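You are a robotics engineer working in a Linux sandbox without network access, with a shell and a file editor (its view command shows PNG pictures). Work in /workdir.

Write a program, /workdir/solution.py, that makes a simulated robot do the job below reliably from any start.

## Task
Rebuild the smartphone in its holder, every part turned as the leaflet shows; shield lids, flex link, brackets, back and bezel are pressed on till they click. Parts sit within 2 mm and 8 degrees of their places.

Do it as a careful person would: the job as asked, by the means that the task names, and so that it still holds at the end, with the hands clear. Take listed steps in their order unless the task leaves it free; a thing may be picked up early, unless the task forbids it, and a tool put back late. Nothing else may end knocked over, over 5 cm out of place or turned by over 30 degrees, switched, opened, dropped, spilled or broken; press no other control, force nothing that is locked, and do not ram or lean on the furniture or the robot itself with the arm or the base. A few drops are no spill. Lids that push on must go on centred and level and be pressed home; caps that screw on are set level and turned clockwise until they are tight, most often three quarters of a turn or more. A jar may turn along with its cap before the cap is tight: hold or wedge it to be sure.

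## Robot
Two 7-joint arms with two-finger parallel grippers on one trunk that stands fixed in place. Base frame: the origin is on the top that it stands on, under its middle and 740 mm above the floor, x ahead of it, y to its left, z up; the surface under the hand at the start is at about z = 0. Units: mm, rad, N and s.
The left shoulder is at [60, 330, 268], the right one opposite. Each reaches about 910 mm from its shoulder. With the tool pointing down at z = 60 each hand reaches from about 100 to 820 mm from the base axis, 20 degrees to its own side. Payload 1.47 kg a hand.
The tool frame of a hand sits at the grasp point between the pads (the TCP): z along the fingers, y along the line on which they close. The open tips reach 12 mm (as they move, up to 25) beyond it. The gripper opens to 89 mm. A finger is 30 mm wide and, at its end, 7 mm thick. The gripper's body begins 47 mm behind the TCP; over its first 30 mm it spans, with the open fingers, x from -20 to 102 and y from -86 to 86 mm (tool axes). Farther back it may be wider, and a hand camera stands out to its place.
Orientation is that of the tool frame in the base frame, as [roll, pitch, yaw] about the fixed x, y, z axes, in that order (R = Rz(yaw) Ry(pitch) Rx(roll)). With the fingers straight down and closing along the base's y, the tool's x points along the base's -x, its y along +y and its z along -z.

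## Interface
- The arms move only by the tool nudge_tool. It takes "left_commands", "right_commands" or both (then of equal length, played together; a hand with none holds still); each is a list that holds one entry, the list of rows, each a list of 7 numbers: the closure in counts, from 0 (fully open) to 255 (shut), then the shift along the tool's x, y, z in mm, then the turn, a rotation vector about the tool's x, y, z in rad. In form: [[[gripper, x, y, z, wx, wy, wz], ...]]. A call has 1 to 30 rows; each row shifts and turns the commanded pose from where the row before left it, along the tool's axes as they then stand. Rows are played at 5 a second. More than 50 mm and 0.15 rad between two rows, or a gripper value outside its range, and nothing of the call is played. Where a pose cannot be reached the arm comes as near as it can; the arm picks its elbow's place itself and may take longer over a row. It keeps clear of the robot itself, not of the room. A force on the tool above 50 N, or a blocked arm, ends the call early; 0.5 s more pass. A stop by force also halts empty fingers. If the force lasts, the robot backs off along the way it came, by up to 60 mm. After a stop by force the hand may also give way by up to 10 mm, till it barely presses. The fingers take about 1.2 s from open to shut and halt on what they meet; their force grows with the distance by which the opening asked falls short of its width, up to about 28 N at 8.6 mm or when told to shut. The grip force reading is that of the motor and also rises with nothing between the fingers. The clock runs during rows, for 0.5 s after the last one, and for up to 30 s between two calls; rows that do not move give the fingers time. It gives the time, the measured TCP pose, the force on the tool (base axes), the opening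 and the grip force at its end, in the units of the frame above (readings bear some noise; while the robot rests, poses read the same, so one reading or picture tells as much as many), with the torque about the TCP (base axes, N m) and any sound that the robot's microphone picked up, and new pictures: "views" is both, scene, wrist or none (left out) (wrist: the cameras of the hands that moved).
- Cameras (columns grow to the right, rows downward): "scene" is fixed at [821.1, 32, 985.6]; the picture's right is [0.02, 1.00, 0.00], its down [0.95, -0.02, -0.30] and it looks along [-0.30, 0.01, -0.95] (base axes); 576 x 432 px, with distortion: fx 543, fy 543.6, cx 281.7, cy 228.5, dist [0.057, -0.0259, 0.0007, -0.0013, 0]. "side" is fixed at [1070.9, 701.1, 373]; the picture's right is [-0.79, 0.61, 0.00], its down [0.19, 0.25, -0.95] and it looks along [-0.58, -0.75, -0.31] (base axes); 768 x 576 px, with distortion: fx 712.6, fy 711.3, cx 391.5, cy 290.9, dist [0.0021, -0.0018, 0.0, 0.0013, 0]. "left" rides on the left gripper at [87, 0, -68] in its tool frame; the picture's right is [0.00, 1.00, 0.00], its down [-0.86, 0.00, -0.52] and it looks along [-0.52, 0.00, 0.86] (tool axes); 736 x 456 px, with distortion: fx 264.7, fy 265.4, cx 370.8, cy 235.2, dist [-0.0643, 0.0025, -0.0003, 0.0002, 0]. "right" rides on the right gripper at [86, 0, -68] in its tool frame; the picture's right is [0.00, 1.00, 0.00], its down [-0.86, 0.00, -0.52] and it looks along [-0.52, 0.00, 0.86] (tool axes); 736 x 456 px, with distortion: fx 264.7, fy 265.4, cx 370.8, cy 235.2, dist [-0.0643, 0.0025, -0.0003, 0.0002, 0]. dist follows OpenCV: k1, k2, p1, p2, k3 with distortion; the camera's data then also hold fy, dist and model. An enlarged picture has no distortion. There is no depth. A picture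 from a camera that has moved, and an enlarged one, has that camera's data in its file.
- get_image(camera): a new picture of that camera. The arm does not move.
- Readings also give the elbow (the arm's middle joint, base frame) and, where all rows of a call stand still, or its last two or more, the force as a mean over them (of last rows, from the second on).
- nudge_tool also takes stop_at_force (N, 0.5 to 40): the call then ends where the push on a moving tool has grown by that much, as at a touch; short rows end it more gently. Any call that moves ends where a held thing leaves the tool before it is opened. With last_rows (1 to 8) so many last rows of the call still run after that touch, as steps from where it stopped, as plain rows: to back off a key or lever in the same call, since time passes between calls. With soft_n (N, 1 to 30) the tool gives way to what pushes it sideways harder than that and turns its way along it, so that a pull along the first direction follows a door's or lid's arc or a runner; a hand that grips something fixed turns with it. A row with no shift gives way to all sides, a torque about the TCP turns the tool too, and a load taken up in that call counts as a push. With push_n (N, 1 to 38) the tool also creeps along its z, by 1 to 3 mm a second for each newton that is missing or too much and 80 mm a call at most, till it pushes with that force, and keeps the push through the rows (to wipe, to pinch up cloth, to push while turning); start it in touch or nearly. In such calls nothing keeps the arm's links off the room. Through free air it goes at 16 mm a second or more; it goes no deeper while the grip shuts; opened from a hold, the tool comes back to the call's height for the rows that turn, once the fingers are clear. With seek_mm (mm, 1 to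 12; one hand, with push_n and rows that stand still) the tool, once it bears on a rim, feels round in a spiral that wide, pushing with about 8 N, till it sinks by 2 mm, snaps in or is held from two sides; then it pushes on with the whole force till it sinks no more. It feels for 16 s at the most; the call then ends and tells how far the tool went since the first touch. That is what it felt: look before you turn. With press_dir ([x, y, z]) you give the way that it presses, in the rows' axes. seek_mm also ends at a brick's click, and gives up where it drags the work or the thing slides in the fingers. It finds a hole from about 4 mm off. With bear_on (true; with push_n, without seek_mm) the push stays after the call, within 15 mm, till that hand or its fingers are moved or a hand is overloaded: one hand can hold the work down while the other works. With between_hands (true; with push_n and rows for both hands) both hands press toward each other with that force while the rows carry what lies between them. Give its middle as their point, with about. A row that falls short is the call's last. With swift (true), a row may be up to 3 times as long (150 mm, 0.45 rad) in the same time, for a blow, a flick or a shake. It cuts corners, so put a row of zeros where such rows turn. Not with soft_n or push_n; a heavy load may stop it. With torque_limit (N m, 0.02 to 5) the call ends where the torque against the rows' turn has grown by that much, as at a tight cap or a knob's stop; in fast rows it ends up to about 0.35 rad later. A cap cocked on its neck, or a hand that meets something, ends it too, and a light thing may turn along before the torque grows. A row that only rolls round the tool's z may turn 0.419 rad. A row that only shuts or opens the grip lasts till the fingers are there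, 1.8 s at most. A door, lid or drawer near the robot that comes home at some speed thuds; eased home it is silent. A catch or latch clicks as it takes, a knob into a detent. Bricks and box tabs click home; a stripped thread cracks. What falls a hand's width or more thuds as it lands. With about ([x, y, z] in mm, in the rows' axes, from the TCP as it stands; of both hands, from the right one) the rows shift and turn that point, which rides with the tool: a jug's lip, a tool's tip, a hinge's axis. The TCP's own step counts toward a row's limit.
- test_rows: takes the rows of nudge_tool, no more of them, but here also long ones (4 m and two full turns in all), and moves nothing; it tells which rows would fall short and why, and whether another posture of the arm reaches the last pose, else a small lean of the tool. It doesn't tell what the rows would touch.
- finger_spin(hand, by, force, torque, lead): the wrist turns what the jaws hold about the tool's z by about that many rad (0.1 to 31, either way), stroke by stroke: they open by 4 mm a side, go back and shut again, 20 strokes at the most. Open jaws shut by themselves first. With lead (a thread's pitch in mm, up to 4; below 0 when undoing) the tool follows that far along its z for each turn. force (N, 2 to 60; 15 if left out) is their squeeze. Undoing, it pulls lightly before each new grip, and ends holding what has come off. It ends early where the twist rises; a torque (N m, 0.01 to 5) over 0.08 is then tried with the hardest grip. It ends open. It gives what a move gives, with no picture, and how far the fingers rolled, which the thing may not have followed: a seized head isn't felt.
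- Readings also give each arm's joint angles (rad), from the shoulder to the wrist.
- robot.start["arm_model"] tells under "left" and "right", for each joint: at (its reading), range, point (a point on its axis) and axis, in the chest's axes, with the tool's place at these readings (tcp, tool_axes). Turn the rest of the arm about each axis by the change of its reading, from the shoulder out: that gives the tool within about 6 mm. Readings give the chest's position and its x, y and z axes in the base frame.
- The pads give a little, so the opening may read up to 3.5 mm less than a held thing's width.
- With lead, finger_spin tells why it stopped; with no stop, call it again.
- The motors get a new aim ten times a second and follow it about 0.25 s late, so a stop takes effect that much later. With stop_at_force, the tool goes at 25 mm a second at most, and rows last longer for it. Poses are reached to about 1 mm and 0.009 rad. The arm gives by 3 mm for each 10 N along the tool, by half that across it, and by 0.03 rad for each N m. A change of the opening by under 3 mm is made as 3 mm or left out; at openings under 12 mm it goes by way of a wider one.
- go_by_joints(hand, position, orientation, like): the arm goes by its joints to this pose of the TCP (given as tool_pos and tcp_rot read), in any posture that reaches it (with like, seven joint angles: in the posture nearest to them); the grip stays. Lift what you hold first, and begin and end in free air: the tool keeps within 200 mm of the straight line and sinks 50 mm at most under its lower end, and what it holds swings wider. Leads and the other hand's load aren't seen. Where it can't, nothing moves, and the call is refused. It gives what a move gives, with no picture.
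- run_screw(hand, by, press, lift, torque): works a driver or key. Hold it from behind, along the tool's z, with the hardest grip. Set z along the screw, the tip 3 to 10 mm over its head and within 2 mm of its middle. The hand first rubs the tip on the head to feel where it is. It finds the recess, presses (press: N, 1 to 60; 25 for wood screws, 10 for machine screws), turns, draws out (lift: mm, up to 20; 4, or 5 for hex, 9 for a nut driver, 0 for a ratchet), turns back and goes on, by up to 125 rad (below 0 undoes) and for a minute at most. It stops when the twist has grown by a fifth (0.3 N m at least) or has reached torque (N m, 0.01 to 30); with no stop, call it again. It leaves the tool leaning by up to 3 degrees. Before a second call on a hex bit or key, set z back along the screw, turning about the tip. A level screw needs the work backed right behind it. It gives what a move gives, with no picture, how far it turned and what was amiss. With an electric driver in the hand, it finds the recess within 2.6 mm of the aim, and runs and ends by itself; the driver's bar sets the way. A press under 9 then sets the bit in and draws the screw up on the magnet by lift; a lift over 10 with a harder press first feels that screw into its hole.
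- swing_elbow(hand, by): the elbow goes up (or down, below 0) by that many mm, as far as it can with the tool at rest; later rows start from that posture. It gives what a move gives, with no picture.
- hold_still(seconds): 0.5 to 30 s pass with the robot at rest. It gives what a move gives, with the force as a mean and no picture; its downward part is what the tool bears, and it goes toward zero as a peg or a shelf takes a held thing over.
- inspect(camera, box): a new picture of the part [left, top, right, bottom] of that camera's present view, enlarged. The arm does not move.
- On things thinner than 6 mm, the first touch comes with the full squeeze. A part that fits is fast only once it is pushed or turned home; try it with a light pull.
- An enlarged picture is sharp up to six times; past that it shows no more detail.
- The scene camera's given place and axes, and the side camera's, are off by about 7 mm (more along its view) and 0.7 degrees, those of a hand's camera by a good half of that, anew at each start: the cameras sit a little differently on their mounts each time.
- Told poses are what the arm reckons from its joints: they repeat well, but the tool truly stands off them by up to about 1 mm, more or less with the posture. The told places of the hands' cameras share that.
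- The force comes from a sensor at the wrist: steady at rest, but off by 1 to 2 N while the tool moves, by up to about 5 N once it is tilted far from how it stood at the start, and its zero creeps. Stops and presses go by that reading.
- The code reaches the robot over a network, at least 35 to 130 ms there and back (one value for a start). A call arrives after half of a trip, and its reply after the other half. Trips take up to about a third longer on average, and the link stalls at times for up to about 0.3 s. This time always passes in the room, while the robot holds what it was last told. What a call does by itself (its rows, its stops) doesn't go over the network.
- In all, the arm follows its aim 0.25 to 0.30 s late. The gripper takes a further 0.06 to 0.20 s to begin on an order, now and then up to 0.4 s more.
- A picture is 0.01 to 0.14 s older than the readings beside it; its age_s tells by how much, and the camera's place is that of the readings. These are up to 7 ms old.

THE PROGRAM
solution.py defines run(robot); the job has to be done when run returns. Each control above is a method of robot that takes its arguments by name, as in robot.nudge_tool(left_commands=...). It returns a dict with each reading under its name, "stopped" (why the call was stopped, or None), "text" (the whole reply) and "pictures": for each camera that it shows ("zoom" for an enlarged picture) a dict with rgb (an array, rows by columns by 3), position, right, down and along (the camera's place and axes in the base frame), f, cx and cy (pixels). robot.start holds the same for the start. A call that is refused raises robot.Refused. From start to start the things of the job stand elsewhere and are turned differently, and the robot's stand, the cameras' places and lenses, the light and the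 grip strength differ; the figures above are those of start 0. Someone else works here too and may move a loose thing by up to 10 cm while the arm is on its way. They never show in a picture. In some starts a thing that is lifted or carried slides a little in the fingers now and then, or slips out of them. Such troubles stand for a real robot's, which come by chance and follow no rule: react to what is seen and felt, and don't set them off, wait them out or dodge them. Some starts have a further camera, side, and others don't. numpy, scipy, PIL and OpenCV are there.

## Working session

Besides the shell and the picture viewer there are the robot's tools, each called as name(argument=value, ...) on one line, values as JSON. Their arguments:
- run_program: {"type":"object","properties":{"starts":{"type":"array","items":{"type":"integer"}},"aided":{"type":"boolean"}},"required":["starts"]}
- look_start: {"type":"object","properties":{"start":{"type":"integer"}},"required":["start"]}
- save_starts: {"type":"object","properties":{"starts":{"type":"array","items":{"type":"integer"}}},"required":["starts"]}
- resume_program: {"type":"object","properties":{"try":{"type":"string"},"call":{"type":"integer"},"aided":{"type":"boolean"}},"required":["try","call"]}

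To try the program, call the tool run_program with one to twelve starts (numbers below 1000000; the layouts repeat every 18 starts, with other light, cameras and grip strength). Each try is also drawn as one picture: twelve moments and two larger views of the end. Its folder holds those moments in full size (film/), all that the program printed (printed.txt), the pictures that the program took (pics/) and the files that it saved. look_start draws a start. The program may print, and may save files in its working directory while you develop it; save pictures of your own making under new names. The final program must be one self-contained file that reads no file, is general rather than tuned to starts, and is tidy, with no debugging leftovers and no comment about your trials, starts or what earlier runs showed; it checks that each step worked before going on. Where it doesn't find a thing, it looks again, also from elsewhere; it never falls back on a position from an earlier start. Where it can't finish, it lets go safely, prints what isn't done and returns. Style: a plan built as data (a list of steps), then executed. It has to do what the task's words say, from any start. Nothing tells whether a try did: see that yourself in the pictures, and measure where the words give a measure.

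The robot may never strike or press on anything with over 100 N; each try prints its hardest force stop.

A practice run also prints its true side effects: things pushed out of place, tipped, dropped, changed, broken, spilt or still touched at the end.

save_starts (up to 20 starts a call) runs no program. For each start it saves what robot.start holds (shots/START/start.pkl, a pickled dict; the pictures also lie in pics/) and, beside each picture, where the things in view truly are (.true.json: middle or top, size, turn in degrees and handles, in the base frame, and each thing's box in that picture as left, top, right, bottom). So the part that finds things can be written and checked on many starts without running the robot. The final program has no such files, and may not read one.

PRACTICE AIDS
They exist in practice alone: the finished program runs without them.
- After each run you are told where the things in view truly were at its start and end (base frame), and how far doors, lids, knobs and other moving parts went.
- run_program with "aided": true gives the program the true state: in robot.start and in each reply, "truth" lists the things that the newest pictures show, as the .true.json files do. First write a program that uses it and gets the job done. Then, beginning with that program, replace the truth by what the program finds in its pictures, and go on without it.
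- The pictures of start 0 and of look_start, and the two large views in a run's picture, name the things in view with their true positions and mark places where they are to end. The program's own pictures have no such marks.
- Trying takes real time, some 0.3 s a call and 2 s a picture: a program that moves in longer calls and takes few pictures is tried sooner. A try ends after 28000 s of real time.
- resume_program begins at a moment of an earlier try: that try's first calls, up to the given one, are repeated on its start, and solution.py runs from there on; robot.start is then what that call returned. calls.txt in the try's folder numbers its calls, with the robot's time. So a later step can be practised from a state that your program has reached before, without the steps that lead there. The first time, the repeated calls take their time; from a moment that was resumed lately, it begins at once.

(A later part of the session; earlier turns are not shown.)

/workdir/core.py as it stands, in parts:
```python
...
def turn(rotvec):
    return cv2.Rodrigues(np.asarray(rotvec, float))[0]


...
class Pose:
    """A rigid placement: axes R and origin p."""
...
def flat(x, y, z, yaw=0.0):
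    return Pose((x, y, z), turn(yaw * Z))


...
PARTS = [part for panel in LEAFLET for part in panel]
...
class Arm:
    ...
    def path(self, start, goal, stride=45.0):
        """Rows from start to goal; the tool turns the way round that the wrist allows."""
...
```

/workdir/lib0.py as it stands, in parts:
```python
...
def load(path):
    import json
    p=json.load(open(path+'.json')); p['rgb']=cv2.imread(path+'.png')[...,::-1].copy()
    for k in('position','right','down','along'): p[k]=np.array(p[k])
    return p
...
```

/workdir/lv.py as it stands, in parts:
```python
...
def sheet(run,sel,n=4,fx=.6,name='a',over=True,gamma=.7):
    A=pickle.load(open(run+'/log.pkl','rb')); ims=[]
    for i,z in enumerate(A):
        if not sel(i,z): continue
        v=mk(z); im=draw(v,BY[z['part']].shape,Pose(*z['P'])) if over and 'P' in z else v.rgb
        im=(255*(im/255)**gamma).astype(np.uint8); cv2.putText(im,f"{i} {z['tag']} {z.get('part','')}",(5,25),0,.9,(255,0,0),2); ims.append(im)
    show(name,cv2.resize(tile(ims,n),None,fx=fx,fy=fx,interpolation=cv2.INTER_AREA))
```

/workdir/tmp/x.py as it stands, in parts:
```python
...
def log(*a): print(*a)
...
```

```bash
cd /workdir; cat src/g_job.py; cat x_base.py x_all.py build.sh; cat dev.py dv.py lv.py
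```

```text
# ---------------------------------------------------------------- the job

class Setback(Exception):
    """A step did not work; the part is looked for again."""


class Job:
    def __init__(self, robot):
        self.robot = robot
        self.arms = [Arm(robot, side) for side in ("left", "right")]
        self.frames, self.loose, self.seated = {}, {}, {}
        self.arm = None

    @property
    def frame(self):
        return self.frames[self.arm]

    @property
    def mat(self):
        return self.frame.p[2] - FRAME_HEIGHT

    def built(self, frame=Pose(), without=None):
        return FRAME.blocks(frame) + [b for part, seat in self.seated.items() if part is not without
                                      for b in part.shape.blocks(frame @ seat)]

    def around(self, without=None):
        return self.built(self.frame) + [b for part, pose in self.loose.items() if part is not without
                                         for b in part.shape.blocks(pose)]

    def use(self, arm):
        if self.arm not in (None, arm):
            self.park(self.arm)
        self.arm = arm

    def park(self, arm):
        side = np.sign(arm.shoulder[1])
        arm.go(arm.aim.moved(max(0, 150 - arm.aim.p[2]) * Z), upright(330, 450 * side, 260, 0.9 * side))

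    def travel(self, goal, still=2):
        """Go up to a height that clears everything, across, and down to the goal."""
        arm = self.arm
        height = self.frame.p[2] + 45
        stops = [q.moved(max(0, height - q.p[2]) * Z) for q in (arm.aim, goal)]
        if not arm.go(*stops, goal, still=still):
            raise Setback(f"the arm was stopped: {arm.reply['stopped']}")

    def look_at(self, shape, pose, margin=12):
        return self.arm.look(np.vstack([b.corners() for b in shape.blocks(pose)]), margin)

    def sight_frame(self, view, blocks=()):
        riders = [(part.shape, seat) for part, seat in self.seated.items()]
        frame, score = fit([view], FRAME, self.frame, (1, 1, 0.06, 0.001, 0.001, 0.003), (9, 5, 2.5, 1.5), blocks, riders)
        log('   frame', frame.p - self.frame.p, round(score, 2))  # DEV
        return frame, score

    def gauge_tips(self):
        """Touch the frame, to learn where the finger tips are in the camera's pictures."""
        arm = self.arm
        tools = [self.frame @ upright(14, -14, tip_length(0) + 4, k * np.pi / 2) for k in (1, 3)]
        arm.set_opening(0)
        self.travel(min(tools, key=lambda tool: abs(arm.wrist(tool))))
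        arm.feel(7, stride=1)
        frame, score = self.sight_frame(arm.look(FRAME.blocks(self.frame)[0].corners()))
        arm.tip_error += frame.inv(arm.pose((0, 0, tip_length(0) + arm.tip_error)))[2]
        log('tip error', arm.tip_error, arm.read('force'))  # DEV
        arm.set_opening(10)
        arm.rise(20)

    def choose(self, part, pose, skip=0):
        """The best arm and grasp to take the part from where it lies to its seat."""
        options = []
        around = self.around(part)
        for grasp in grasps_for_seat(part, self.built()):
            room = headroom((pose @ grasp.tool)(finger_soles(grasp.width, PICK_GAP)), around, 1.5)
            if part is VIBRATOR and grasp.width == 10: continue  # DEV
            for arm in self.arms:
                tools = pose @ grasp.tool, self.frames[arm] @ grasp.seat @ grasp.tool
                strain = sum(max(0, abs(arm.wrist(t)) - 2.0) ** 2 + max(0, arm.stretch(t) + 60) / 100 for t in tools)
                if room > 0 and all(arm.stretch(t) < 0 and abs(arm.wrist(t)) < 2.85 for t in tools):
                    options.append((grasp.cost + strain, arm, grasp))
        return min(options, key=lambda option: option[0])[1:]

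    def locate(self, part, tool):
        arm, guess = self.arm, self.loose[part]
        self.travel(arm.viewpoint(guess.p, heading(tool), 125 + part.shape.radius, 0.05))
        views = [self.look_at(part.shape, guess)]
        self.travel(tool.moved(35 * Z))
        views.append(self.look_at(part.shape, guess))
        plan = Plan(views[0], guess.p, 8 + part.shape.radius, guess.p[2] + part.body.z1, 0.4)
        pose, score = fit(views, part.shape, plan.search(part.shape, [guess], 1)[0][1], (3, 3, 3, 0.01, 0.01, 0.2))
        log(' rest', fmt(pose), round(score, 2))  # DEV
        return pose

    def take(self, part, pose, grasp):
        """Pick the part up; gives its pose in the tool's axes."""
        arm, width = self.arm, grasp.width
        arm.set_opening(width + PICK_GAP)
        tool = pose @ grasp.tool
        self.travel(tool.moved((part.depth + 3) * Z))
        stand = min((0, STAND_HEIGHT), key=lambda height: abs(pose.p[2] - height - self.mat))
        if arm.feel(arm.tip_height - pose.p[2] + stand + 2):
            errors = [arm.tip_height + height - pose.p[2] for height in (0, stand)]
            log(' touch', np.array(errors), arm.read('force'))  # DEV
            if errors[0] > 1.3:
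                raise Setback("the fingers met something")
            error = min(errors, key=abs)
            pose = pose.moved(error * (abs(error) < 1.3) * Z)
        wanted = pose.p[2] + part.body.z1 - part.depth + tip_length(width) - tip_length(arm.width)
        for _ in range(3):
            if abs(wanted - arm.tip_height) < 0.5:
                break
            arm.rise(np.round(wanted - arm.tip_height))
        view = self.look_at(part.shape, pose)
        seen, score = fit([view], part.shape, pose, (1, 1, 0.02, 0.003, 0.003, 0.05))
        held = view.tool.inv @ seen
        keep('open', view, part=part.name, P=seen)  # DEV
        log(' open', seen.p - pose.p, round(score, 2), 'depth', round(part.depth + wanted - arm.tip_height, 2))  # DEV
        arm.set_opening(width - SQUEEZE)
        arm.play([], still=0)
        arm.play([], still=2)
        log(' shut', arm.width, arm.read('grip_force'), arm.read('force'), arm.pose.p - view.tool.p)  # DEV
        if not arm.rise(10) or abs(arm.width - width) > 0.8:
            raise Setback("the fingers lost it")
        grip = Pose((part.body.x, part.body.y, 0))
        centred = Pose((held @ grip).p * (1, 0, 1), turn(-wrap(held.yaw, np.pi / 2) * Z) @ held.R) @ grip.inv
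        view = self.look_at(part.shape, arm.pose @ centred)
        seen, score = fit([view], part.shape, view.tool @ centred, (1, 1, 0.05, 0.02, 0.02, 0.02), (14, 7, 3, 2, 1.5))
        held = view.tool.inv @ seen
        keep('held', view, part=part.name, P=seen)  # DEV
        log(' held', held.p - centred.p, np.degrees(rotvec_of(held.R @ centred.R.T)), round(score, 2), arm.width, arm.read('grip_force'))  # DEV
        return held

    def steer(self, part, held, goal, tolerance):
        arm = self.arm
        for i in range(5):
            error, shift, rotvec = best_step(arm.pose, held, goal, part)
            if part.misfit(arm.pose @ held, goal) < max(tolerance, error + 0.03) and not shift[2]:
                break
            arm.play([arm.aim.moved(shift, rotvec)], still=2)
        return i

    def put_in(self, part, held, grasp):
        arm = self.arm
        hover = max(part.rim, grasp.lift) + 1.2
        self.travel((self.frame @ grasp.seat).moved((hover + 3) * Z) @ held.inv)
        view = self.look_at(part.shape, arm.pose @ held, 30)
        seen, score = fit([view], part.shape, view.tool @ held, (1, 1, 0.05, 0.02, 0.02, 0.02))
        log(' over: slip', (view.tool.inv @ seen).p - held.p, round(score, 2))  # DEV
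        frame, score = self.sight_frame(view, part.shape.blocks(seen))
        keep('over', view, part=part.name, P=seen, F=frame)  # DEV
        seat = frame @ grasp.seat
        seat = seat.moved(frame.R @ BIAS.get(part, np.zeros(3)))  # DEV
        for attempt in range(8):
            tolerance = 0.15 + 0.03 * attempt
            n = self.steer(part, held, seat.moved(hover * Z), tolerance)
            free = arm.read("force")[2]
            log('  steered', n, fmt(seat.inv @ arm.pose @ held))  # DEV
            for _ in range(6):
                arm.rise(-1)
                height, push = (seat.inv @ arm.pose @ held).p[2], arm.read("force")[2] - free
                log('    ', (seat.inv @ arm.pose @ held).p, round(push, 1), arm.reply['stopped'] or '')  # DEV
                if push > 1.5:
                    break
            if height < part.rim - 0.9 or part.misfit(arm.pose @ held, seat) < tolerance + 0.15:
                break
            arm.rise(2)
        arm.set_opening(grasp.width + RELEASE_GAP)
        arm.play([], still=0)
        arm.play([], still=2)
        arm.rise(25)
        return frame

    def check(self, part, seat):
        view = self.look_at(part.shape, self.frame @ seat, 30)
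        frame, score = self.sight_frame(view, part.shape.blocks(self.frame @ seat))
        seen, score = fit([view], part.shape, frame @ seat, (1, 1, 0.5, 0.1, 0.1, 0.1), (12, 6, 3, 2, 1.5), self.built(frame, part))
        keep('after', view, part=part.name, P=seen, F=frame)  # DEV
        log(' after', fmt((frame @ seat).inv @ seen), round(score, 2))  # DEV
        return frame

    def press(self, part, seat, frame, force):
        arm = self.arm
        arm.heard = False
        for spot in part.spots:
            top = seat((*spot, part.top))
            presses = [(room - 0.1 * abs(arm.wrist(frame @ tool)), frame @ tool)
                       for tool, room in presses_on(top, self.built(without=part))]
            room, tool = max(presses, key=lambda item: item[0])
            arm.set_opening(0)
            self.travel(tool.moved(5 * Z))
            free = arm.read("force")[2]
            arm.feel(8, stride=1)
            for n in (4, 10, 16, 22, 30, 38):
                arm.play([], still=7, push_n=n)
                arm.aim = arm.pose
                push = arm.read("force")[2] - free
                log('    press', round(frame.inv((*arm.pose.p[:2], arm.tip_height))[2] - top[2], 2), round(push, 1), arm.heard and arm.reply['text'][-200:], arm.reply['stopped'] or '')  # DEV
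                if n >= force or arm.heard:
                    break
            arm.rise(25)
            arm.set_opening(12)
            arm.play([])

    def fit_part(self, part):
        arm, grasp = self.choose(part, self.loose[part])
        self.use(arm)
        arm.raise_elbow()
        log('==', part.name, arm.side, 'w', grasp.width, 'tool', fmt(grasp.tool), 'lift', round(grasp.lift, 2))  # DEV
        arm.set_opening(grasp.width + PICK_GAP)
        pose = self.locate(part, self.loose[part] @ grasp.tool)
        held = self.take(part, pose, grasp)
        del self.loose[part]
        self.frames[arm] = Pose((*(f := self.put_in(part, held, grasp)).p[:2], self.frame.p[2]), f.R)
        frame = self.check(part, grasp.seat)
        self.press(part, grasp.seat, frame, 38 if part.clicks else 4)
        self.check(part, grasp.seat)
        self.seated[part] = grasp.seat


import pickle,time
np.set_printoptions(precision=2,suppress=True,linewidth=150)
NAMES={'earpiece':EARPIECE,'front camera':FRONT_CAMERA,'wide camera':WIDE_CAMERA,'main camera':MAIN_CAMERA,'blue charging board':CHARGING_BOARD,'headphone jack':JACK,'ringer module':RINGER,'vibration unit':VIBRATOR,'antenna module':ANTENNA,'fingerprint sensor':FINGERPRINT,'green main board':MAIN_BOARD,'smartphone battery':BATTERY,'main flex link':FLEX,'small shield lid':SMALL_LID,'large shield lid':LARGE_LID}
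def truth(reply):
    out={}
    for t in reply['truth']:
        if t['name'] in NAMES: out[NAMES[t['name']]]=flat(*t['centre'][:2],t['foot_top_z'][0]+.4,np.radians(t['yaw']))
        elif 'frame' in t['name']: out['frame']=flat(*t['centre'][:2],30.4,np.radians(t['yaw']))
    return out
def fmt(p): return f'{p.p} {np.degrees(rotvec_of(p.R))}'
LOG=[]; BIAS={}
def log(*a): print(*a)
def keep(tag,v,**k):
    LOG.append(dict(tag=tag,rgb=cv2.imencode('.jpg',np.clip(v.rgb,0,255).astype(np.uint8),[1,95])[1],pose=(v.pose.p,v.pose.R),f=v.f,centre=v.centre,tool=(v.tool.p,v.tool.R),blocks=[(b.pose.p,b.pose.R,b.half) for b in v.blocks],**{n:(x.p,x.R) if isinstance(x,Pose) else x for n,x in k.items()}))
SEEN=set()
def odd(r):
    import re
    for l in r['text'].split('\n'):
        if not re.match(r'(t:|left_|right_|chest|truth)',l):
            k=re.sub(r'[-\d.]+','#',l)
            if k not in SEEN or 'lick' in l or 'ound' in l: SEEN.add(k); print('      TEXT',l[:300])
def run(robot):
    T=truth(robot.start); J=Job(robot); F=T.pop('frame'); J.loose=T
    for p,xy in ((SILVER_BRACKET,(465,190)),(BLACK_BRACKET,(400,190)),(BACK,(455,370)),(BEZEL,(595,380))): T[p]=flat(*xy,13.4,np.pi/2)
    try:
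        J.park(J.arms[1])
        for a in J.arms:
            J.use(a); J.frames[a]=calibrate(a,F); log('cal',fmt(J.frames[a]),a.camera.p,a.zoom); J.gauge_tips()
        for part in PARTS:
            if part is WIDE_CAMERA: T[part]=truth(robot.get_image(camera='scene'))[part]
            try: J.fit_part(part)
            except Setback as e:
              log('SETBACK',e); J.arm.set_opening(40); J.arm.play([]); J.arm.rise(30); J.park(J.arm); T[part]=truth(robot.get_image(camera='scene')).get(part,T[part])
              try: J.fit_part(part)
              except Setback as e: log('SETBACK',e); J.arm.set_opening(40); J.arm.play([]); J.arm.rise(30)
    finally: pickle.dump(LOG,open('log.pkl','wb'))
cd /workdir; cat src/[a-y]_*.py > core.py; cat core.py $1 > solution.py
from lib0 import *
from scipy.optimize import least_squares
from scipy.ndimage import map_coordinates, gaussian_filter
def Rz(a): return Rot.from_euler('z',a).as_matrix()
def camR(p): 
    M=np.c_[p['right'],p['down'],p['along']]; u,_,v=np.linalg.svd(M); return u@v
def corr(p,c):
    # c: translation (3) and rotvec (3) in camera axes, optional df,dcx,dcy
    q=dict(p); R=camR(p); q['position']=np.array(p['position'])+R@c[:3]; R=R@Rot.from_rotvec(c[3:6]).as_matrix()
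    q['right'],q['down'],q['along']=R.T
    if len(c)>6: q['f']=p['f']*(1+c[6])
    return q
def ortho(p,T,R,ext,res,z=0):
    u=np.arange(ext[0],ext[1],res)+res/2; v=np.arange(ext[3],ext[2],-res)-res/2
    U,V=np.meshgrid(u,v); P=np.c_[U.ravel(),V.ravel(),np.full(U.size,z)]@R.T+T
    uv=project(p,P).astype(np.float32).reshape(U.shape+(2,))
    return cv2.remap(p['rgb'],uv[...,0],uv[...,1],cv2.INTER_CUBIC)
def grid(im,ext,res,step=10):
    im=im.copy()
    for x in np.arange(np.ceil(ext[0]/step)*step,ext[1],step):
        c=int((x-ext[0])/res); cv2.line(im,(c,0),(c,6),(255,255,0),1); cv2.putText(im,f'{x:.0f}',(c-8,18),0,.35,(255,255,0),1)
    for y in np.arange(np.ceil(ext[2]/step)*step,ext[3],step):
        c=int((ext[3]-y)/res); cv2.line(im,(0,c),(6,c),(255,255,0),1); cv2.putText(im,f'{y:.0f}',(8,c+4),0,.35,(255,255,0),1)
    return im
def show(name,im): cv2.imwrite('tmp/'+name+'.png',np.ascontiguousarray(im[...,::-1]))
def tile(ims,n):
    h=max(i.shape[0] for i in ims); w=max(i.shape[1] for i in ims)
    ims=[np.pad(i,((0,h-i.shape[0]),(0,w-i.shape[1]),(0,0))) for i in ims]
    ims+= [np.zeros_like(ims[0])]*(-len(ims)%n)
    return np.vstack([np.hstack(ims[i:i+n]) for i in range(0,len(ims),n)])
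def gray(p,s=0.7):
    if '_g' not in p: p['_g']=gaussian_filter(p['rgb'].astype(np.float32).mean(2),s)
    return p['_g']
def search(g,uv,n,rng,sign=0):
    t=np.arange(-rng-1,rng+1.01,.5)
    X=uv[:,None]+n[:,None]*t[None,:,None]
    tn=np.c_[-n[:,1],n[:,0]]
    prof=sum(map_coordinates(g,[X[...,1]+k*tn[:,1:2],X[...,0]+k*tn[:,0:1]],order=1,mode='nearest') for k in(-1.5,0,1.5))/3
    d=prof[:,2:]-prof[:,:-2]; d=np.abs(d) if np.isscalar(sign) and sign==0 else d*np.reshape(sign,(-1,1))
    k=np.argmax(d[:,1:-1],1)+1; i=np.arange(len(k)); a,b,c=d[i,k-1],d[i,k],d[i,k+1]
    off=t[1:-1][k]+.5*np.clip(.5*(a-c)/np.minimum(a-2*b+c,-1e-6),-1,1)
    return off,b
def gn(fun,x,iters=5,scale=.4,eps=1e-5,nprior=0):
    x=x.copy()
    for _ in range(iters):
        r=fun(x); J=np.stack([(fun(x+eps*e)-r)/eps for e in np.eye(len(x))],1)
        dx=np.zeros(len(x))
        for k in range(6):
            w=1/(1+((r+J@dx)/scale)**2) if k else 1/np.sqrt(1+(r/scale)**2)
            if nprior: w[-nprior:]=1
            dx=-np.linalg.solve(J.T@(J*w[:,None])+1e-9*np.eye(len(x)),J.T@(w*r))
        x+=dx
    return x,fun(x)
from core import *
import pickle
from dev import show,tile,grid
def ortho(v,pose,ext,res,z=0):
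    u=np.arange(ext[0],ext[1],res)+res/2; w=np.arange(ext[3],ext[2],-res)-res/2
    U,V=np.meshgrid(u,w); return np.clip(v.sample(v.project(pose(np.dstack([U,V,U*0+z])))),0,255).astype(np.uint8)
def draw(v,shape,pose,blocks=(),k=1,crop=None):
    im=cv2.resize(np.clip(v.rgb,0,255).astype(np.uint8),None,fx=k,fy=k,interpolation=cv2.INTER_CUBIC)
    e=find_edges(v,shape,pose,2,blocks); uv=v.project(pose(e.points))
    for q,m,w in zip(uv,e.misses(pose),e.weight):
        cv2.circle(im,tuple(np.round(((q+.5)*k-.5)*16).astype(int)),16,(0,255,0) if abs(m)<1.1 and w>.3 else (255,0,255),-1,cv2.LINE_AA,4)
    if crop and len(uv):
        lo=np.maximum((uv.min(0)*k-crop).astype(int),0); hi=(uv.max(0)*k+crop).astype(int); im=im[lo[1]:hi[1],lo[0]:hi[0]]
    return im
CAL={h:(Pose(p,R),z) for h,(p,R,z) in pickle.load(open('tmp/cal0.pkl','rb')).items()}
def views0(tag,low=None):
    A=pickle.load(open('runs/007_start0/log.pkl','rb'))
    if low: A+=[z for z in pickle.load(open('runs/008_start0/log.pkl','rb')) if z['tag']==low]
    return [View(z,*CAL[z['hand']]) for z in A if z['tag'] in (tag,low)]
from dv import *
import sys
BY={p.name:p for p in PARTS}
def mk(z):
    v=View.__new__(View); v.pose=Pose(*z['pose']); v.f=z['f']; v.centre=z['centre']; v.rgb=(z['rgb'] if z['rgb'].ndim==3 else cv2.imdecode(z['rgb'],1)).astype(np.float32); v.size=np.array(v.rgb.shape[1::-1]); v.blocks=[Block(Pose(p,R),h) for p,R,h in z.get('blocks',[])]; v.tool=Pose(*z['tool']); return v
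def sheet(run,sel,n=4,fx=.6,name='a',over=True,gamma=.7):
    A=pickle.load(open(run+'/log.pkl','rb')); ims=[]
    for i,z in enumerate(A):
        if not sel(i,z): continue
        v=mk(z); im=draw(v,BY[z['part']].shape,Pose(*z['P'])) if over and 'P' in z else v.rgb
        im=(255*(im/255)**gamma).astype(np.uint8); cv2.putText(im,f"{i} {z['tag']} {z.get('part','')}",(5,25),0,.9,(255,0,0),2); ims.append(im)
    show(name,cv2.resize(tile(ims,n),None,fx=fx,fy=fx,interpolation=cv2.INTER_AREA))
```

View /workdir/start0/pics/000_side.png

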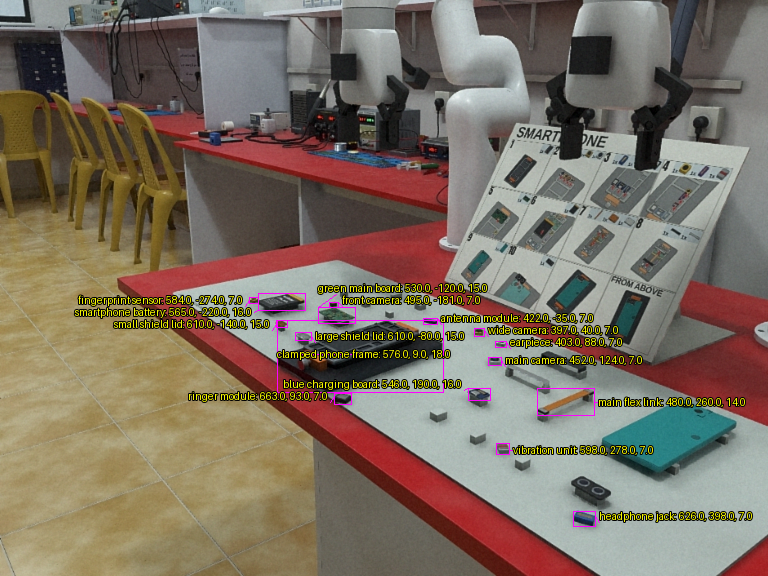

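```bash
cd /workdir; cat > tmp/v24.py <<'E'
import sys; sys.path.insert(0,'.')
from lv import *
A=pickle.load(open('runs/024_start2/log.pkl','rb')); print(len(A),[a['tag'] for a in A])
sheet('runs/024_start2',lambda i,z:True,n=2,fx=.8,name='a')
E
python tmp/v24.py; cat runs/024_start2/printed.txt | head -40; cat x_lean.py; cat m_leaf.py; python - <<'E'
import pickle
print(pickle.load(open('/workdir/tmp/leaf.pkl','rb')))
s=pickle.load(open('/workdir/shots/0/start.pkl','rb'))
print(s['arm_model']['left'])
E
```

```text
4 ['s', 's', 's', 's']
      TEXT right joints allow a turn about the tool's z of: [6.283, -1.745]
      TEXT left joints allow a turn about the tool's z of: [4.014, -1.92]
[ 0.16  0.01 -0.16  2.27  0.01  0.87  0.99]
ref it found no way there; nothing moved
ref it found no way there; nothing moved
def run(robot):
    J=Job(robot); L,R=J.arms; J.park(R); a=L; a.set_opening(20)
    a.go(upright(500,330,150,np.pi+1)); a.raise_elbow(); print(a.read('joint angles'))
    tgt=np.array([90,300,330.])
    for eye,up in (((330,0,520),Z),((120,-60,560),X),((450,60,300),Z),((260,-60,330),Z)):
        z=unit(tgt-eye); x=unit(np.cross(z,up)); cam=Pose(eye,np.c_[x,np.cross(z,x),z])
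        best=None
        for roll in (0,np.pi/2,-np.pi/2,np.pi):
            t=cam@Pose((0,0,0),turn(roll*Z))@R.camera.inv
            try: R.reply=robot.go_by_joints(hand='right',position=list(map(float,t.p)),orientation=list(map(float,Rotation.from_matrix(t.R).as_euler('xyz')))); R.aim=R.pose
            except robot.Refused as e: print('ref',str(e)[:80]); continue
            keep('s',R.look([tgt+(0,0,170),tgt-(0,0,130)],60),q=R.read('joint angles'),ql=np.array(R.reply['left_joint angles'])); break
    pickle.dump(LOG,open('log.pkl','wb'))
from dv import *
import lib0
from scipy.optimize import least_squares
np.set_printoptions(precision=0,suppress=True,linewidth=150)
def plane(x,y,yaw,lean):  # u along +y, v up the board
    R=turn(yaw*Z)@np.c_[Y,[-np.sin(lean),0,np.cos(lean)],[np.cos(lean),0,np.sin(lean)]]; return Pose((x,y,0),R)
U,V=np.meshgrid(np.arange(-400,400,1.),np.arange(400,-60,-1.))
def rect(p,P):
    uv=lib0.project(p,P(np.c_[U.ravel(),V.ravel(),0*U.ravel()])).astype(np.float32).reshape(*U.shape,2); return cv2.remap(p['rgb'],uv[...,0],uv[...,1],cv2.INTER_CUBIC),uv
P0=plane(282,36,-.05,.46); S=cv2.SIFT_create(contrastThreshold=.02)
D=[pickle.load(open(f'shots/{s}/start.pkl','rb'))['pictures'] for s in range(18)]
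def feats(p,P):
    im,uv=rect(p,P); k,d=S.detectAndCompute(cv2.cvtColor(im,cv2.COLOR_RGB2GRAY),None); return np.array([q.pt for q in k]),d,uv,im
def match(A,B):
    m=[a for a,b in cv2.BFMatcher().knnMatch(A[1],B[1],k=2) if a.distance<.8*b.distance]
    if len(m)<8: return None
    a=A[0][[q.queryIdx for q in m]]; b=B[0][[q.trainIdx for q in m]]; H,ok=cv2.findHomography(a,b,cv2.RANSAC,3); ok=ok[:,0]>0
    return (a[ok],b[ok]) if ok.sum()>11 else None
T=feats(D[17]['side'],P0); show('a',T[3])
obs={}
for s in range(18):
    for c in('side','scene'):
        B=feats(D[s][c],P0); m=match(T,B)
        if m is not None: obs[s,c]=(T[2][m[0][:,1].round().astype(int),m[0][:,0].round().astype(int)],B[2][m[1][:,1].round().astype(int),m[1][:,0].round().astype(int)])
pickle.dump(obs,open('tmp/leafobs.pkl','wb')); print({k:len(v[0]) for k,v in obs.items()})
C=np.array([(173,409),(595,416),(607,112),(194,108)]); c17=T[2][C[:,1],C[:,0]]
out={}
for s in range(18):
    px={c:cv2.perspectiveTransform(c17[None],cv2.findHomography(*obs[s,c],0)[0])[0] for c in('side','scene')}
    f=lambda x:np.concatenate([(lib0.project(D[s][c],plane(*x[:4])([(-x[4]/2,x[6],0),(x[4]/2,x[6],0),(x[4]/2,x[5],0),(-x[4]/2,x[5],0)]))-px[c]).ravel() for c in px])
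    r=least_squares(f,[282,36,0,.46,420,300,0],x_scale=[1,1,.01,.01,1,1,1]); x=r.x; Q=plane(*x[:4])([(-x[4]/2,0,0),(x[4]/2,0,0),(x[4]/2,x[5],0),(-x[4]/2,x[5],0)]); out[s]=x
    print(s,x[:2],'yaw %.0f lean %.0f'%tuple(np.degrees(x[2:4])),x[4:],'top',Q[3],Q[2],'rms %.1f'%r.fun.std())
pickle.dump(out,open('tmp/leaf.pkl','wb'))
{0: array([ 2.96082689e+02,  3.42687160e+01, -5.87532341e-02,  5.21533996e-01,
        4.20553454e+02,  3.03680860e+02,  5.53315702e+00]), 1: array([ 3.04682932e+02,  6.30708355e+01, -6.87216501e-02,  5.15058480e-01,
        4.15657328e+02,  3.07056608e+02,  1.12428772e+01]), 2: array([ 2.78827761e+02,  5.78668968e+01, -4.02567186e-02,  5.42523309e-01,
        4.27025175e+02,  2.95210479e+02, -1.09506152e+01]), 3: array([ 2.69176711e+02,  4.14114617e+01, -2.17728571e-02,  5.22645644e-01,
        4.16124281e+02,  3.02704964e+02,  5.99337908e+00]), 4: array([ 2.95427015e+02,  6.52138300e+00, -1.27458724e-01,  5.10408003e-01,
        4.21941528e+02,  3.09136439e+02,  1.02763530e+01]), 5: array([ 2.82959547e+02, -2.79632982e+01,  3.28475944e-02,  5.10298496e-01,
        4.24213120e+02,  3.01521808e+02, -1.66646449e+00]), 6: array([ 2.71468153e+02, -2.61431818e+01,  1.56099961e-01,  5.30174817e-01,
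        4.24032148e+02,  2.93170164e+02, -8.02105356e+00]), 7: array([ 3.02971707e+02,  1.77556691e+00, -9.38557834e-02,  5.29037724e-01,
        4.23863865e+02,  3.02386130e+02,  1.60542933e+00]), 8: array([ 2.97584193e+02, -5.40275371e+01,  1.11362082e-01,  5.13602950e-01,
        4.22619350e+02,  3.01583228e+02,  4.99609868e-01]), 9: array([ 2.72400228e+02,  1.26907953e+01,  1.34014077e-01,  5.27205571e-01,
        4.25155365e+02,  2.93175053e+02, -7.01843293e+00]), 10: array([ 3.07786066e+02,  6.84014564e+01,  1.24917267e-02,  5.24644979e-01,
        4.22436656e+02,  2.92800480e+02, -7.64139964e+00]), 11: array([3.15021000e+02, 2.56348369e+01, 5.46671492e-02, 5.16894930e-01,
       4.21520235e+02, 3.03252927e+02, 5.35742187e+00]), 12: array([2.78104818e+02, 1.73860606e+01, 1.61704097e-02, 5.18076072e-01,
       4.18468571e+02, 3.07694405e+02, 1.04036581e+01]), 13: array([ 3.54579405e+02, -1.95054867e+01,  6.36629231e-02,  5.30290596e-01,
        4.05554840e+02,  3.32824787e+02,  4.61047033e+01]), 14: array([ 2.89745354e+02, -3.83262849e+01, -1.46270250e-01,  5.30846437e-01,
        4.22820696e+02,  3.03030290e+02,  1.66215113e+00]), 15: array([2.88263636e+02, 2.32227260e+01, 1.48167883e-01, 5.28118583e-01,
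       4.24209593e+02, 3.03757507e+02, 2.88944023e+00]), 16: array([3.23702517e+02, 2.84217493e+02, 1.14997451e-02, 5.25440024e-01,
       4.21322826e+02, 3.00728272e+02, 1.50976087e+00]), 17: array([ 3.04010771e+02,  3.35774749e+01, -8.04508025e-02,  5.18669789e-01,
        4.18115312e+02,  3.06530050e+02,  7.81489605e+00])}
{'at': [0.64438, -0.42377, -0.2995, 2.29511, -0.12776, 1.25559, -2.73144], 'range': [[-3.05433, 3.05433], [-2.02458, 2.05949], [-3.05433, 3.05433], [-0.05236, 3.15905], [-3.05433, 3.05433], [-1.65806, 3.10669], [-3.05433, 3.05433]], 'point': [[60.0, 330.0, 0.0], [60.0, 330.0, 0.0], [-36.3, 402.4, 267.1], [9.5, 387.3, 287.7], [334.0, 257.1, 254.8], [334.0, 257.1, 254.8], [403.7, 226.8, 157.8]], 'axis': [[0.0, 0.0, -1.0], [0.6007, 0.7994, 0.0], [0.3288, -0.247, -0.9115], [0.3591, 0.9254, -0.1213], [-0.8721, 0.379, 0.3097], [0.3985, 0.9172, -0.0001], [-0.0003, 0.0003, 1.0]], 'slides': [False, False, False, False, False, False, False], 'tcp': [403.8, 226.7, 8.0], 'tool_axes': [[-1.0, -0.0003, -0.0003], [-0.0003, 1.0, -0.0003], [0.0003, -0.0003, -1.0]]}
```

View /workdir/tmp/a.png

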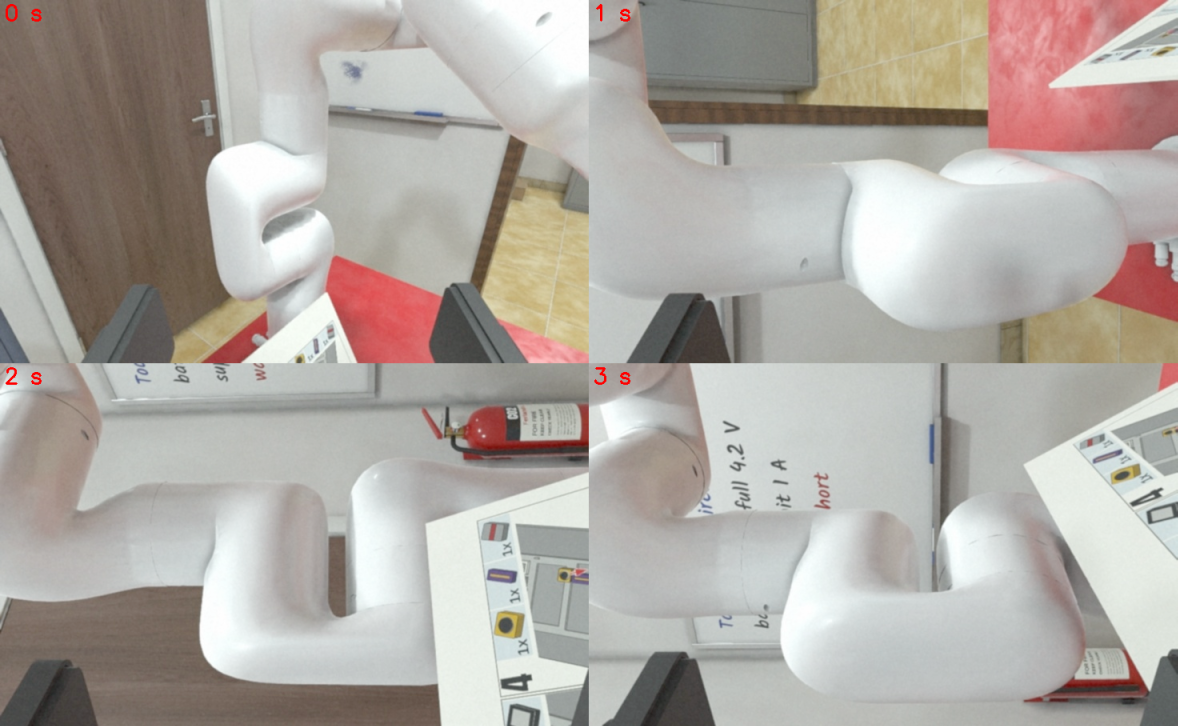

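```bash
cd /workdir; cat runs/023_start0/printed.txt | head -60; cat runs/023_start16/printed.txt | head -40; ls shots/0 shots/0/pics; python - <<'E'
import json
print(json.load(open('/workdir/shots/0/pics/000_scene.true.json')))
E
```

```text
      TEXT right joints allow a turn about the tool's z of: [6.283, -1.745]
az -0.75
      TEXT left joints allow a turn about the tool's z of: [4.712, -2.618]
   540 [ 0.7   0.43  0.05  1.94 -0.03  0.77  1.02] [186.9 219.1 512.9] False
   600 [ 0.71  0.61  0.04  1.66 -0.04  0.88  1.02] [216.9 191.2 479.1] False
   660 [ 0.72  0.81  0.04  1.29 -0.04  1.03  1.02] [246.2 164.  430.8] False
   690 [ 0.73  0.96  0.04  1.04 -0.04  1.14  1.02] [260.  149.1 394.1] False
az -0.53
   540 [ 0.56  0.43 -0.03  1.94  0.02  0.77  0.99] [204.2 242.  513. ] False
   600 [ 0.56  0.6  -0.03  1.65  0.02  0.88  0.99] [239.1 221.2 479. ] False
   660 [ 0.55  0.82 -0.03  1.29  0.02  1.03  0.99] [273.9 201.1 430. ] False
   690 [ 0.55  0.96 -0.03  1.03  0.02  1.15  0.99] [291.9 191.1 393.1] False
az -0.25
   540 [ 0.42  0.43 -0.18  1.94  0.11  0.78  0.93] [219.2 268.9 512.1] False
   600 [ 0.39  0.61 -0.17  1.65  0.13  0.89  0.92] [258.1 258.  478.1] False
   660 [ 0.35  0.82 -0.16  1.29  0.14  1.04  0.93] [297.1 251.1 429. ] False
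      TEXT the left upper arm leant on something, up to 17 N
   690 [ 0.33  0.96 -0.15  1.03  0.14  1.15  0.94] [318.1 250.1 393.1] True
az 0.1
   540 [ 0.18  0.45 -0.31  1.94  0.19  0.78  0.87] [231.1 314.  511.2] False
   600 [ 0.13  0.62 -0.28  1.66  0.22  0.89  0.86] [272.  315.9 476.9] False
   660 [ 0.07  0.83 -0.26  1.29  0.23  1.04  0.88] [311.  325.  427.9] False
   680 [ 0.05  0.92 -0.26  1.13  0.23  1.11  0.89] [323.9 330.  405.1] True
      TEXT right joints allow a turn about the tool's z of: [6.283, -1.745]
az -0.75
      TEXT left joints allow a turn about the tool's z of: [4.712, -2.618]
   540 [ 0.64  0.43  0.12  1.94 -0.07  0.77  1.05] [192.1 224.9 512.8] False
   600 [ 0.65  0.61  0.12  1.66 -0.08  0.88  1.05] [223.  198.1 478.8] False
   660 [ 0.68  0.82  0.11  1.29 -0.09  1.03  1.05] [251.  169.2 431. ] False
   690 [ 0.69  0.96  0.1   1.05 -0.09  1.14  1.04] [264.1 154.2 393.9] False
az -0.53
   540 [ 0.49  0.43  0.04  1.94 -0.01  0.78  1.  ] [208.  248.  512.9] False
   600 [ 0.5   0.6   0.03  1.66 -0.02  0.88  1.01] [243.  228.1 480.1] False
   660 [ 0.51  0.81  0.03  1.29 -0.02  1.03  1.01] [277.1 207.2 431. ] False
   690 [ 0.51  0.96  0.03  1.04 -0.02  1.15  1.  ] [295.  196.  392.9] False
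az -0.25
   540 [ 0.33  0.43 -0.08  1.94  0.05  0.78  0.97] [222.1 279.8 512.1] False
   600 [ 0.31  0.61 -0.08  1.65  0.06  0.89  0.96] [261.  269.1 479. ] False
   660 [ 0.3   0.82 -0.07  1.29  0.07  1.04  0.97] [300.1 260.2 430. ] False
   690 [ 0.29  0.96 -0.07  1.04  0.06  1.14  0.98] [319.  256.  394.1] False
az 0.1
   540 [ 0.11  0.44 -0.23  1.94  0.14  0.78  0.91] [231.  323.  512.1] False
   600 [ 0.07  0.62 -0.21  1.65  0.16  0.89  0.9 ] [271.9 324.8 476.8] False
   660 [ 0.03  0.83 -0.2   1.29  0.17  1.04  0.91] [311.  332.1 429.2] False
      TEXT the left upper arm leant on something, up to 20 N
   690 [ 0.01  0.96 -0.19  1.04  0.17  1.15  0.93] [329.7 339.  392.8] True
shots/0:
pics
start.pkl

shots/0/pics:
000_left.json
000_left.png
000_left.true.json
000_right.json
000_right.png
000_right.true.json
000_scene.json
000_scene.png
000_scene.true.json
000_side.json
000_side.png
000_side.true.json
{'time_s': 0.0, 'things': [{'name': 'clamped phone frame', 'centre': [576.0, 9.0, 18.0], 'size': [110.0, 190.0, 28.0], 'yaw': 94.0, 'tilt': 0, 'foot_top_z': [4.0, 32.0], 'box': [232, 213, 298, 319]}, {'name': 'main camera', 'centre': [452.0, 124.0, 7.0], 'size': [14.0, 14.0, 7.0], 'yaw': -127.0, 'tilt': 0, 'foot_top_z': [4.0, 11.0], 'box': [318, 198, 328, 207]}, {'name': 'wide camera', 'centre': [397.0, 40.0, 7.0], 'size': [12.0, 12.0, 7.0], 'yaw': 41.0, 'tilt': 0, 'foot_top_z': [4.0, 11.0], 'box': [275, 173, 283, 181]}, {'name': 'front camera', 'centre': [495.0, -181.0, 7.0], 'size': [8.0, 10.0, 6.0], 'yaw': -97.0, 'tilt': 0, 'foot_top_z': [4.0, 10.0], 'box': [161, 223, 166, 229]}, {'name': 'earpiece', 'centre': [403.0, 88.0, 7.0], 'size': [12.0, 9.0, 5.0], 'yaw': 114.0, 'tilt': 0, 'foot_top_z': [4.0, 9.0], 'box': [300, 176, 308, 183]}, {'name': 'ringer module', 'centre':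 [663.0, 93.0, 7.0], 'size': [13.0, 16.0, 6.0], 'yaw': -157.0, 'tilt': 0, 'foot_top_z': [4.0, 10.0], 'box': [306, 307, 317, 317]}, {'name': 'headphone jack', 'centre': [626.0, 398.0, 7.0], 'size': [9.0, 16.0, 6.0], 'yaw': -155.0, 'tilt': 0, 'foot_top_z': [4.0, 10.0], 'box': [472, 285, 483, 293]}, {'name': 'vibration unit', 'centre': [598.0, 278.0, 7.0], 'size': [10.0, 13.0, 5.0], 'yaw': 146.0, 'tilt': 0, 'foot_top_z': [4.0, 9.0], 'box': [405, 271, 415, 280]}, {'name': 'antenna module', 'centre': [422.0, -35.0, 7.0], 'size': [8.0, 20.0, 5.0], 'yaw': -162.0, 'tilt': 0, 'foot_top_z': [4.0, 9.0], 'box': [236, 185, 247, 193]}, {'name': 'fingerprint sensor', 'centre': [584.0, -274.0, 7.0], 'size': [11.0, 11.0, 5.0], 'yaw': -153.0, 'tilt': 0, 'foot_top_z': [4.0, 9.0], 'box': [106, 268, 114, 276]}, {'name': 'green main board', 'centre': [530.0, -120.0, 15.0], 'size': [54.0, 30.0, 4.0], 'yaw': 90.0, 'tilt': 0, 'foot_top_z': [13.0, 18.0], 'box': [180, 234, 209, 249]}, {'name': 'blue charging board', 'centre': [546.0, 190.0, 16.0], 'size': [22.0, 17.0, 6.0], 'yaw': 90.0, 'tilt': 0, 'foot_top_z': [13.0, 19.0], 'box': [355, 243, 368, 251]}, {'name': 'smartphone battery', 'centre': [565.0, -220.0, 16.0], 'size': [42.0, 60.0, 5.0], 'yaw': 90.0, 'tilt': 0, 'foot_top_z': [13.0, 18.0], 'box': [127, 244, 152, 277]}, {'name': 'large shield lid', 'centre': [610.0, -80.0, 15.0], 'size': [20.0, 13.0, 3.0], 'yaw': 90.0, 'tilt': 0, 'foot_top_z': [13.0, 16.0], 'box': [210, 280, 221, 287]}, {'name': 'small shield lid', 'centre': [610.0, -140.0, 15.0], 'size': [15.0, 11.0, 3.0], 'yaw': 90.0, 'tilt': 0, 'foot_top_z': [13.0, 16.0], 'box': [178, 281, 186, 287]}, {'name': 'main flex link', 'centre': [480.0, 260.0, 14.0], 'size': [11.0, 84.0, 3.0], 'yaw': 90.0, 'tilt': 0, 'foot_top_z': [13.0, 16.0], 'box':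 [391, 193, 401, 234]}]}
```

```bash
cd /workdir; cat > tmp/clr.py <<'E'
import sys; sys.path.insert(0,'.')
from core import *
import pickle,json
np.set_printoptions(precision=0,suppress=True,linewidth=200)
L=pickle.load(open('tmp/leaf.pkl','rb'))
def plane(x,y,yaw,lean):
    R=turn(yaw*Z)@np.c_[Y,[-np.sin(lean),0,np.cos(lean)],[np.cos(lean),0,np.sin(lean)]]; return Pose((x,y,0),R)
def clear(S,p,edge):
    d=p-S; az=np.arctan2(d[1],d[0]); r=np.hypot(*d[:2])-76; h=d[2]+247; D=np.hypot(r,h)
    j2=np.pi/2-np.arctan2(h,r)-np.arccos(np.clip((297.7**2+D*D-351.2**2)/(2*297.7*D),-1,1))-.177
    q=(edge-S)@turn(az*Z); n=q[:,0]*np.cos(j2)-q[:,2]*np.sin(j2)
    lat=np.maximum(0,np.maximum(-75-q[:,1],q[:,1]))
    return np.hypot(n,lat).min(), np.hypot(*d[:2])
for s in range(18):
    st=pickle.load(open(f'shots/{s}/start.pkl','rb'))
    S={k:np.add(st['arm_model'][k]['point'][0],st['chest position']) for k in('left','right')}
    x=L[s]; edge=plane(*x[:4])([(t,x[5],0) for t in np.linspace(-x[4]/2,x[4]/2,200)])
    T={}
    for c in('scene','side','left','right'):
        for t in json.load(open(f'shots/{s}/pics/000_{c}.true.json'))['things']: T[t['name']]=t
    f=T['clamped phone frame']; F=flat(*f['centre'][:2],55,np.radians(f['yaw']))
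    print(s,S['left'],S['right'],F.p,f['yaw'])
    for k in S: print('   ',k[0],' '.join('%3.0f/%3.0f'%clear(S[k],F((*p.seat[:2],0)),edge) for p in PARTS[:12]))
    o=[]
    for n,t in T.items():
        c=[clear(S[k],np.array([*t['centre'][:2],30]),edge) for k in S]
        if not any(a>88 and b<690 for a,b in c): o.append((n,t['centre'][:2],np.round(c).tolist()))
    if o: print('    HARD',o)
E
python tmp/clr.py
```

```text
0 [ 60. 330. 268.] [  60. -330.  268.] [576.   9.  55.] 94.0
    l 111/548 110/556 109/564 108/574  86/655  89/645  83/666 100/607  95/624 104/590 106/580  96/623
    r 159/578 161/571 162/564 164/556 141/668 137/676 145/659 146/641 141/659 150/624 158/588 151/628
    HARD [('ringer module', [663.0, 93.0], [[83.0, 648.0], [98.0, 737.0]]), ('headphone jack', [626.0, 398.0], [[76.0, 570.0], [57.0, 922.0]])]
1 [ 60. 330. 268.] [  60. -330.  268.] [485.   0.  55.] 90.0
    l 114/479 113/488 113/496 112/506 100/584 101/574  98/596 107/536 105/553 110/519 111/512 105/554
    r 200/507 201/498 203/490 204/480 188/584 184/595 191/573 190/564 187/580 193/548 200/512 195/546
    HARD [('wide camera', [644.0, 85.0], [[84.0, 633.0], [131.0, 716.0]])]
2 [ 60. 330. 268.] [  60. -330.  268.] [534.  82.  55.] -74.0
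    l  83/593  83/584  84/576  85/567  91/495  91/510  92/481  89/541  90/527  87/555  86/560  90/520
    r 153/674 150/679 147/684 143/690 174/577 176/569 171/586 170/606 173/587 166/624 156/659 166/617
    HARD [('headphone jack', [582.0, 212.0], [[82.0, 535.0], [96.0, 753.0]]), ('vibration unit', [637.0, 406.0], [[61.0, 582.0], [81.0, 935.0]]), ('blue charging board', [546.0, 240.0], [[83.0, 494.0], [87.0, 749.0]]), ('main flex link', [480.0, 310.0], [[79.0, 421.0], [71.0, 766.0]])]
3 [ 60. 330. 268.] [  60. -330.  268.] [475.  33.  55.] -84.0
    l  84/568  84/561  85/553  85/544  95/469  95/483  96/455  92/515  93/501  90/530  87/536  92/495
    r 158/590 156/596 154/603 152/611 168/506 169/494 166/519 166/526 168/510 164/544 158/580 163/543
    HARD [('vibration unit', [569.0, 223.0], [[72.0, 520.0], [82.0, 752.0]])]
4 [ 60. 330. 268.] [  60. -330.  268.] [485. 100.  55.] 90.0
    l 143/422 143/428 143/435 143/443 128/534 128/526 127/543 134/486 131/504 137/467 141/454 134/499
    r 134/580 136/571 138/561 141/550 121/646 116/659 125/633 122/631 119/646 126/617 134/581 129/611
    HARD [('headphone jack', [572.0, 521.0], [[81.0, 546.0], [37.0, 993.0]])]
5 [ 60. 330. 268.] [  60. -330.  268.] [533.  82.  55.] -96.0
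    l 112/596 112/592 112/588 112/583 132/482 134/490 130/474 127/530 130/511 123/548 117/566 125/518
    r  85/655  82/663  79/672  74/683 100/590 103/575  97/605  98/600 101/586  95/615  86/651  93/621
    HARD [('wide camera', [688.0, 15.0], [[70.0, 703.0], [57.0, 716.0]])]
6 [ 60. 330. 268.] [  60. -330.  268.] [490. -12.  55.] 68.0
    l 134/487 135/491 137/495 138/500 118/604 118/600 118/610 125/557 121/577 127/538 133/517 126/566
    r 116/525 117/514 118/502 119/489 112/567 110/582 114/551 112/562 111/573 114/552 117/518 115/538
7 [ 60. 330. 268.] [  60. -330.  268.] [485. 100.  55.] 90.0
    l 147/422 147/428 147/435 148/443 133/534 133/526 133/543 139/486 136/504 141/467 145/453 139/499
    r 133/580 135/571 137/561 139/550 118/646 113/659 123/633 121/631 117/646 124/617 133/581 127/611
8 [ 60. 330. 268.] [  60. -330.  268.] [561. -38.  55.] -94.0
    l 109/683 113/676 116/670 119/663 152/574 150/586 153/563 137/622 144/606 130/639 124/651 141/606
    r  98/619  97/625  95/632  92/640 112/534 114/522 110/546 111/555 113/538 108/572 101/608 107/571
9 [ 60. 330. 268.] [  60. -330.  268.] [488. -64.  55.] 89.0
    l 112/524 112/533 112/542 112/554  92/625  93/614  90/638 101/578  97/594 104/562 108/557 100/597
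    r 145/468 146/460 146/453 147/444 138/553 136/562 139/543 140/529 138/546 142/512 145/476 142/513
10 [ 60. 330. 268.] [  60. -330.  268.] [494.  21.  55.] -102.0
    l  99/595 100/590 101/586 101/580 111/481 110/490 111/473 107/529 109/511 106/548 104/564 108/517
    r 192/582 190/591 187/600 183/612 201/524 204/509 198/541 201/531 203/518 199/544 191/580 196/554
11 [ 60. 330. 268.] [  60. -330.  268.] [500. 116.  55.] 85.0
    l 128/427 129/432 130/437 131/443 115/543 114/537 116/550 120/495 117/515 123/476 127/458 122/505
    r 145/608 148/597 151/587 155/574 122/664 113/678 129/650 126/653 120/667 132/641 145/605 136/632
    HARD [('ringer module', [659.0, 85.0], [[87.0, 647.0], [59.0, 729.0]])]
12 [ 60. 330. 268.] [  60. -330.  268.] [500.  79.  55.] 84.0
    l 105/444 106/450 107/455 108/462  91/559  90/553  91/567  96/511  93/531  99/492 104/476  98/523
    r 130/580 132/570 134/560 137/548 118/640 113/653 123/626 119/628 116/641 122/614 131/579 126/606
    HARD [('headphone jack', [549.0, 440.0], [[54.0, 501.0], [32.0, 912.0]]), ('vibration unit', [534.0, 258.0], [[76.0, 479.0], [43.0, 755.0]]), ('main flex link', [430.0, 260.0], [[82.0, 377.0], [77.0, 696.0]])]
13 [ 60. 330. 268.] [  60. -330.  268.] [485.   0.  55.] 90.0
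    l 174/479 174/488 173/496 171/506 141/584 143/574 139/596 157/536 151/553 162/519 167/512 154/554
    r 149/507 151/498 153/490 156/480 131/584 127/595 134/573 137/564 132/580 141/548 149/512 142/546
    HARD [('ringer module', [653.0, 4.0], [[86.0, 677.0], [81.0, 681.0]])]
14 [ 60. 330. 268.] [  60. -330.  268.] [485.  50.  55.] 90.0
    l 165/449 165/456 166/463 166/473 145/557 145/548 144/568 154/509 150/527 157/491 162/481 154/525
    r 107/543 108/533 109/524 110/513  99/614  96/626 101/602 100/596  98/612 102/581 107/545 104/577
15 [ 60. 330. 268.] [  60. -330.  268.] [485. 100.  55.] 90.0
    l  99/422 101/428 102/435 104/443  87/534  86/526  88/543  90/486  88/505  93/467  99/454  93/499
    r 139/580 141/571 143/561 145/549 118/646 113/659 124/633 124/631 118/645 128/617 138/581 130/611
    HARD [('wide camera', [602.0, 117.0], [[76.0, 582.0], [82.0, 702.0]]), ('ringer module', [508.0, 292.0], [[68.0, 450.0], [36.0, 766.0]]), ('headphone jack', [660.0, 85.0], [[65.0, 648.0], [52.0, 729.0]]), ('vibration unit', [496.0, 356.0], [[61.0, 437.0], [36.0, 813.0]]), ('blue charging board', [546.0, 240.0], [[72.0, 494.0], [36.0, 749.0]]), ('main flex link', [480.0, 310.0], [[67.0, 420.0], [36.0, 765.0]])]
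16 [ 60. 330. 268.] [  60. -330.  268.] [485. 150.  55.] 90.0
    l 113/399 113/404 113/410 112/417 107/515 108/508 107/522 111/467 110/486 112/447 112/430 110/478
    r 337/620 345/610 352/600 360/588 302/680 283/694 318/666 304/668 293/682 314/655 341/619 327/647
    HARD [('wide camera', [644.0, 86.0], [[88.0, 633.0], [288.0, 717.0]])]
17 [ 60. 330. 268.] [  60. -330.  268.] [522.  80.  55.] -96.0
    l 110/588 111/583 111/579 112/574 128/473 127/482 128/465 122/521 125/503 119/540 116/557 123/509
    r 145/645 141/653 138/662 132/673 158/581 162/566 153/596 157/591 160/577 155/605 144/641 151/612
    HARD [('ringer module', [657.0, 494.0], [[70.0, 619.0], [51.0, 1017.0]])]
```

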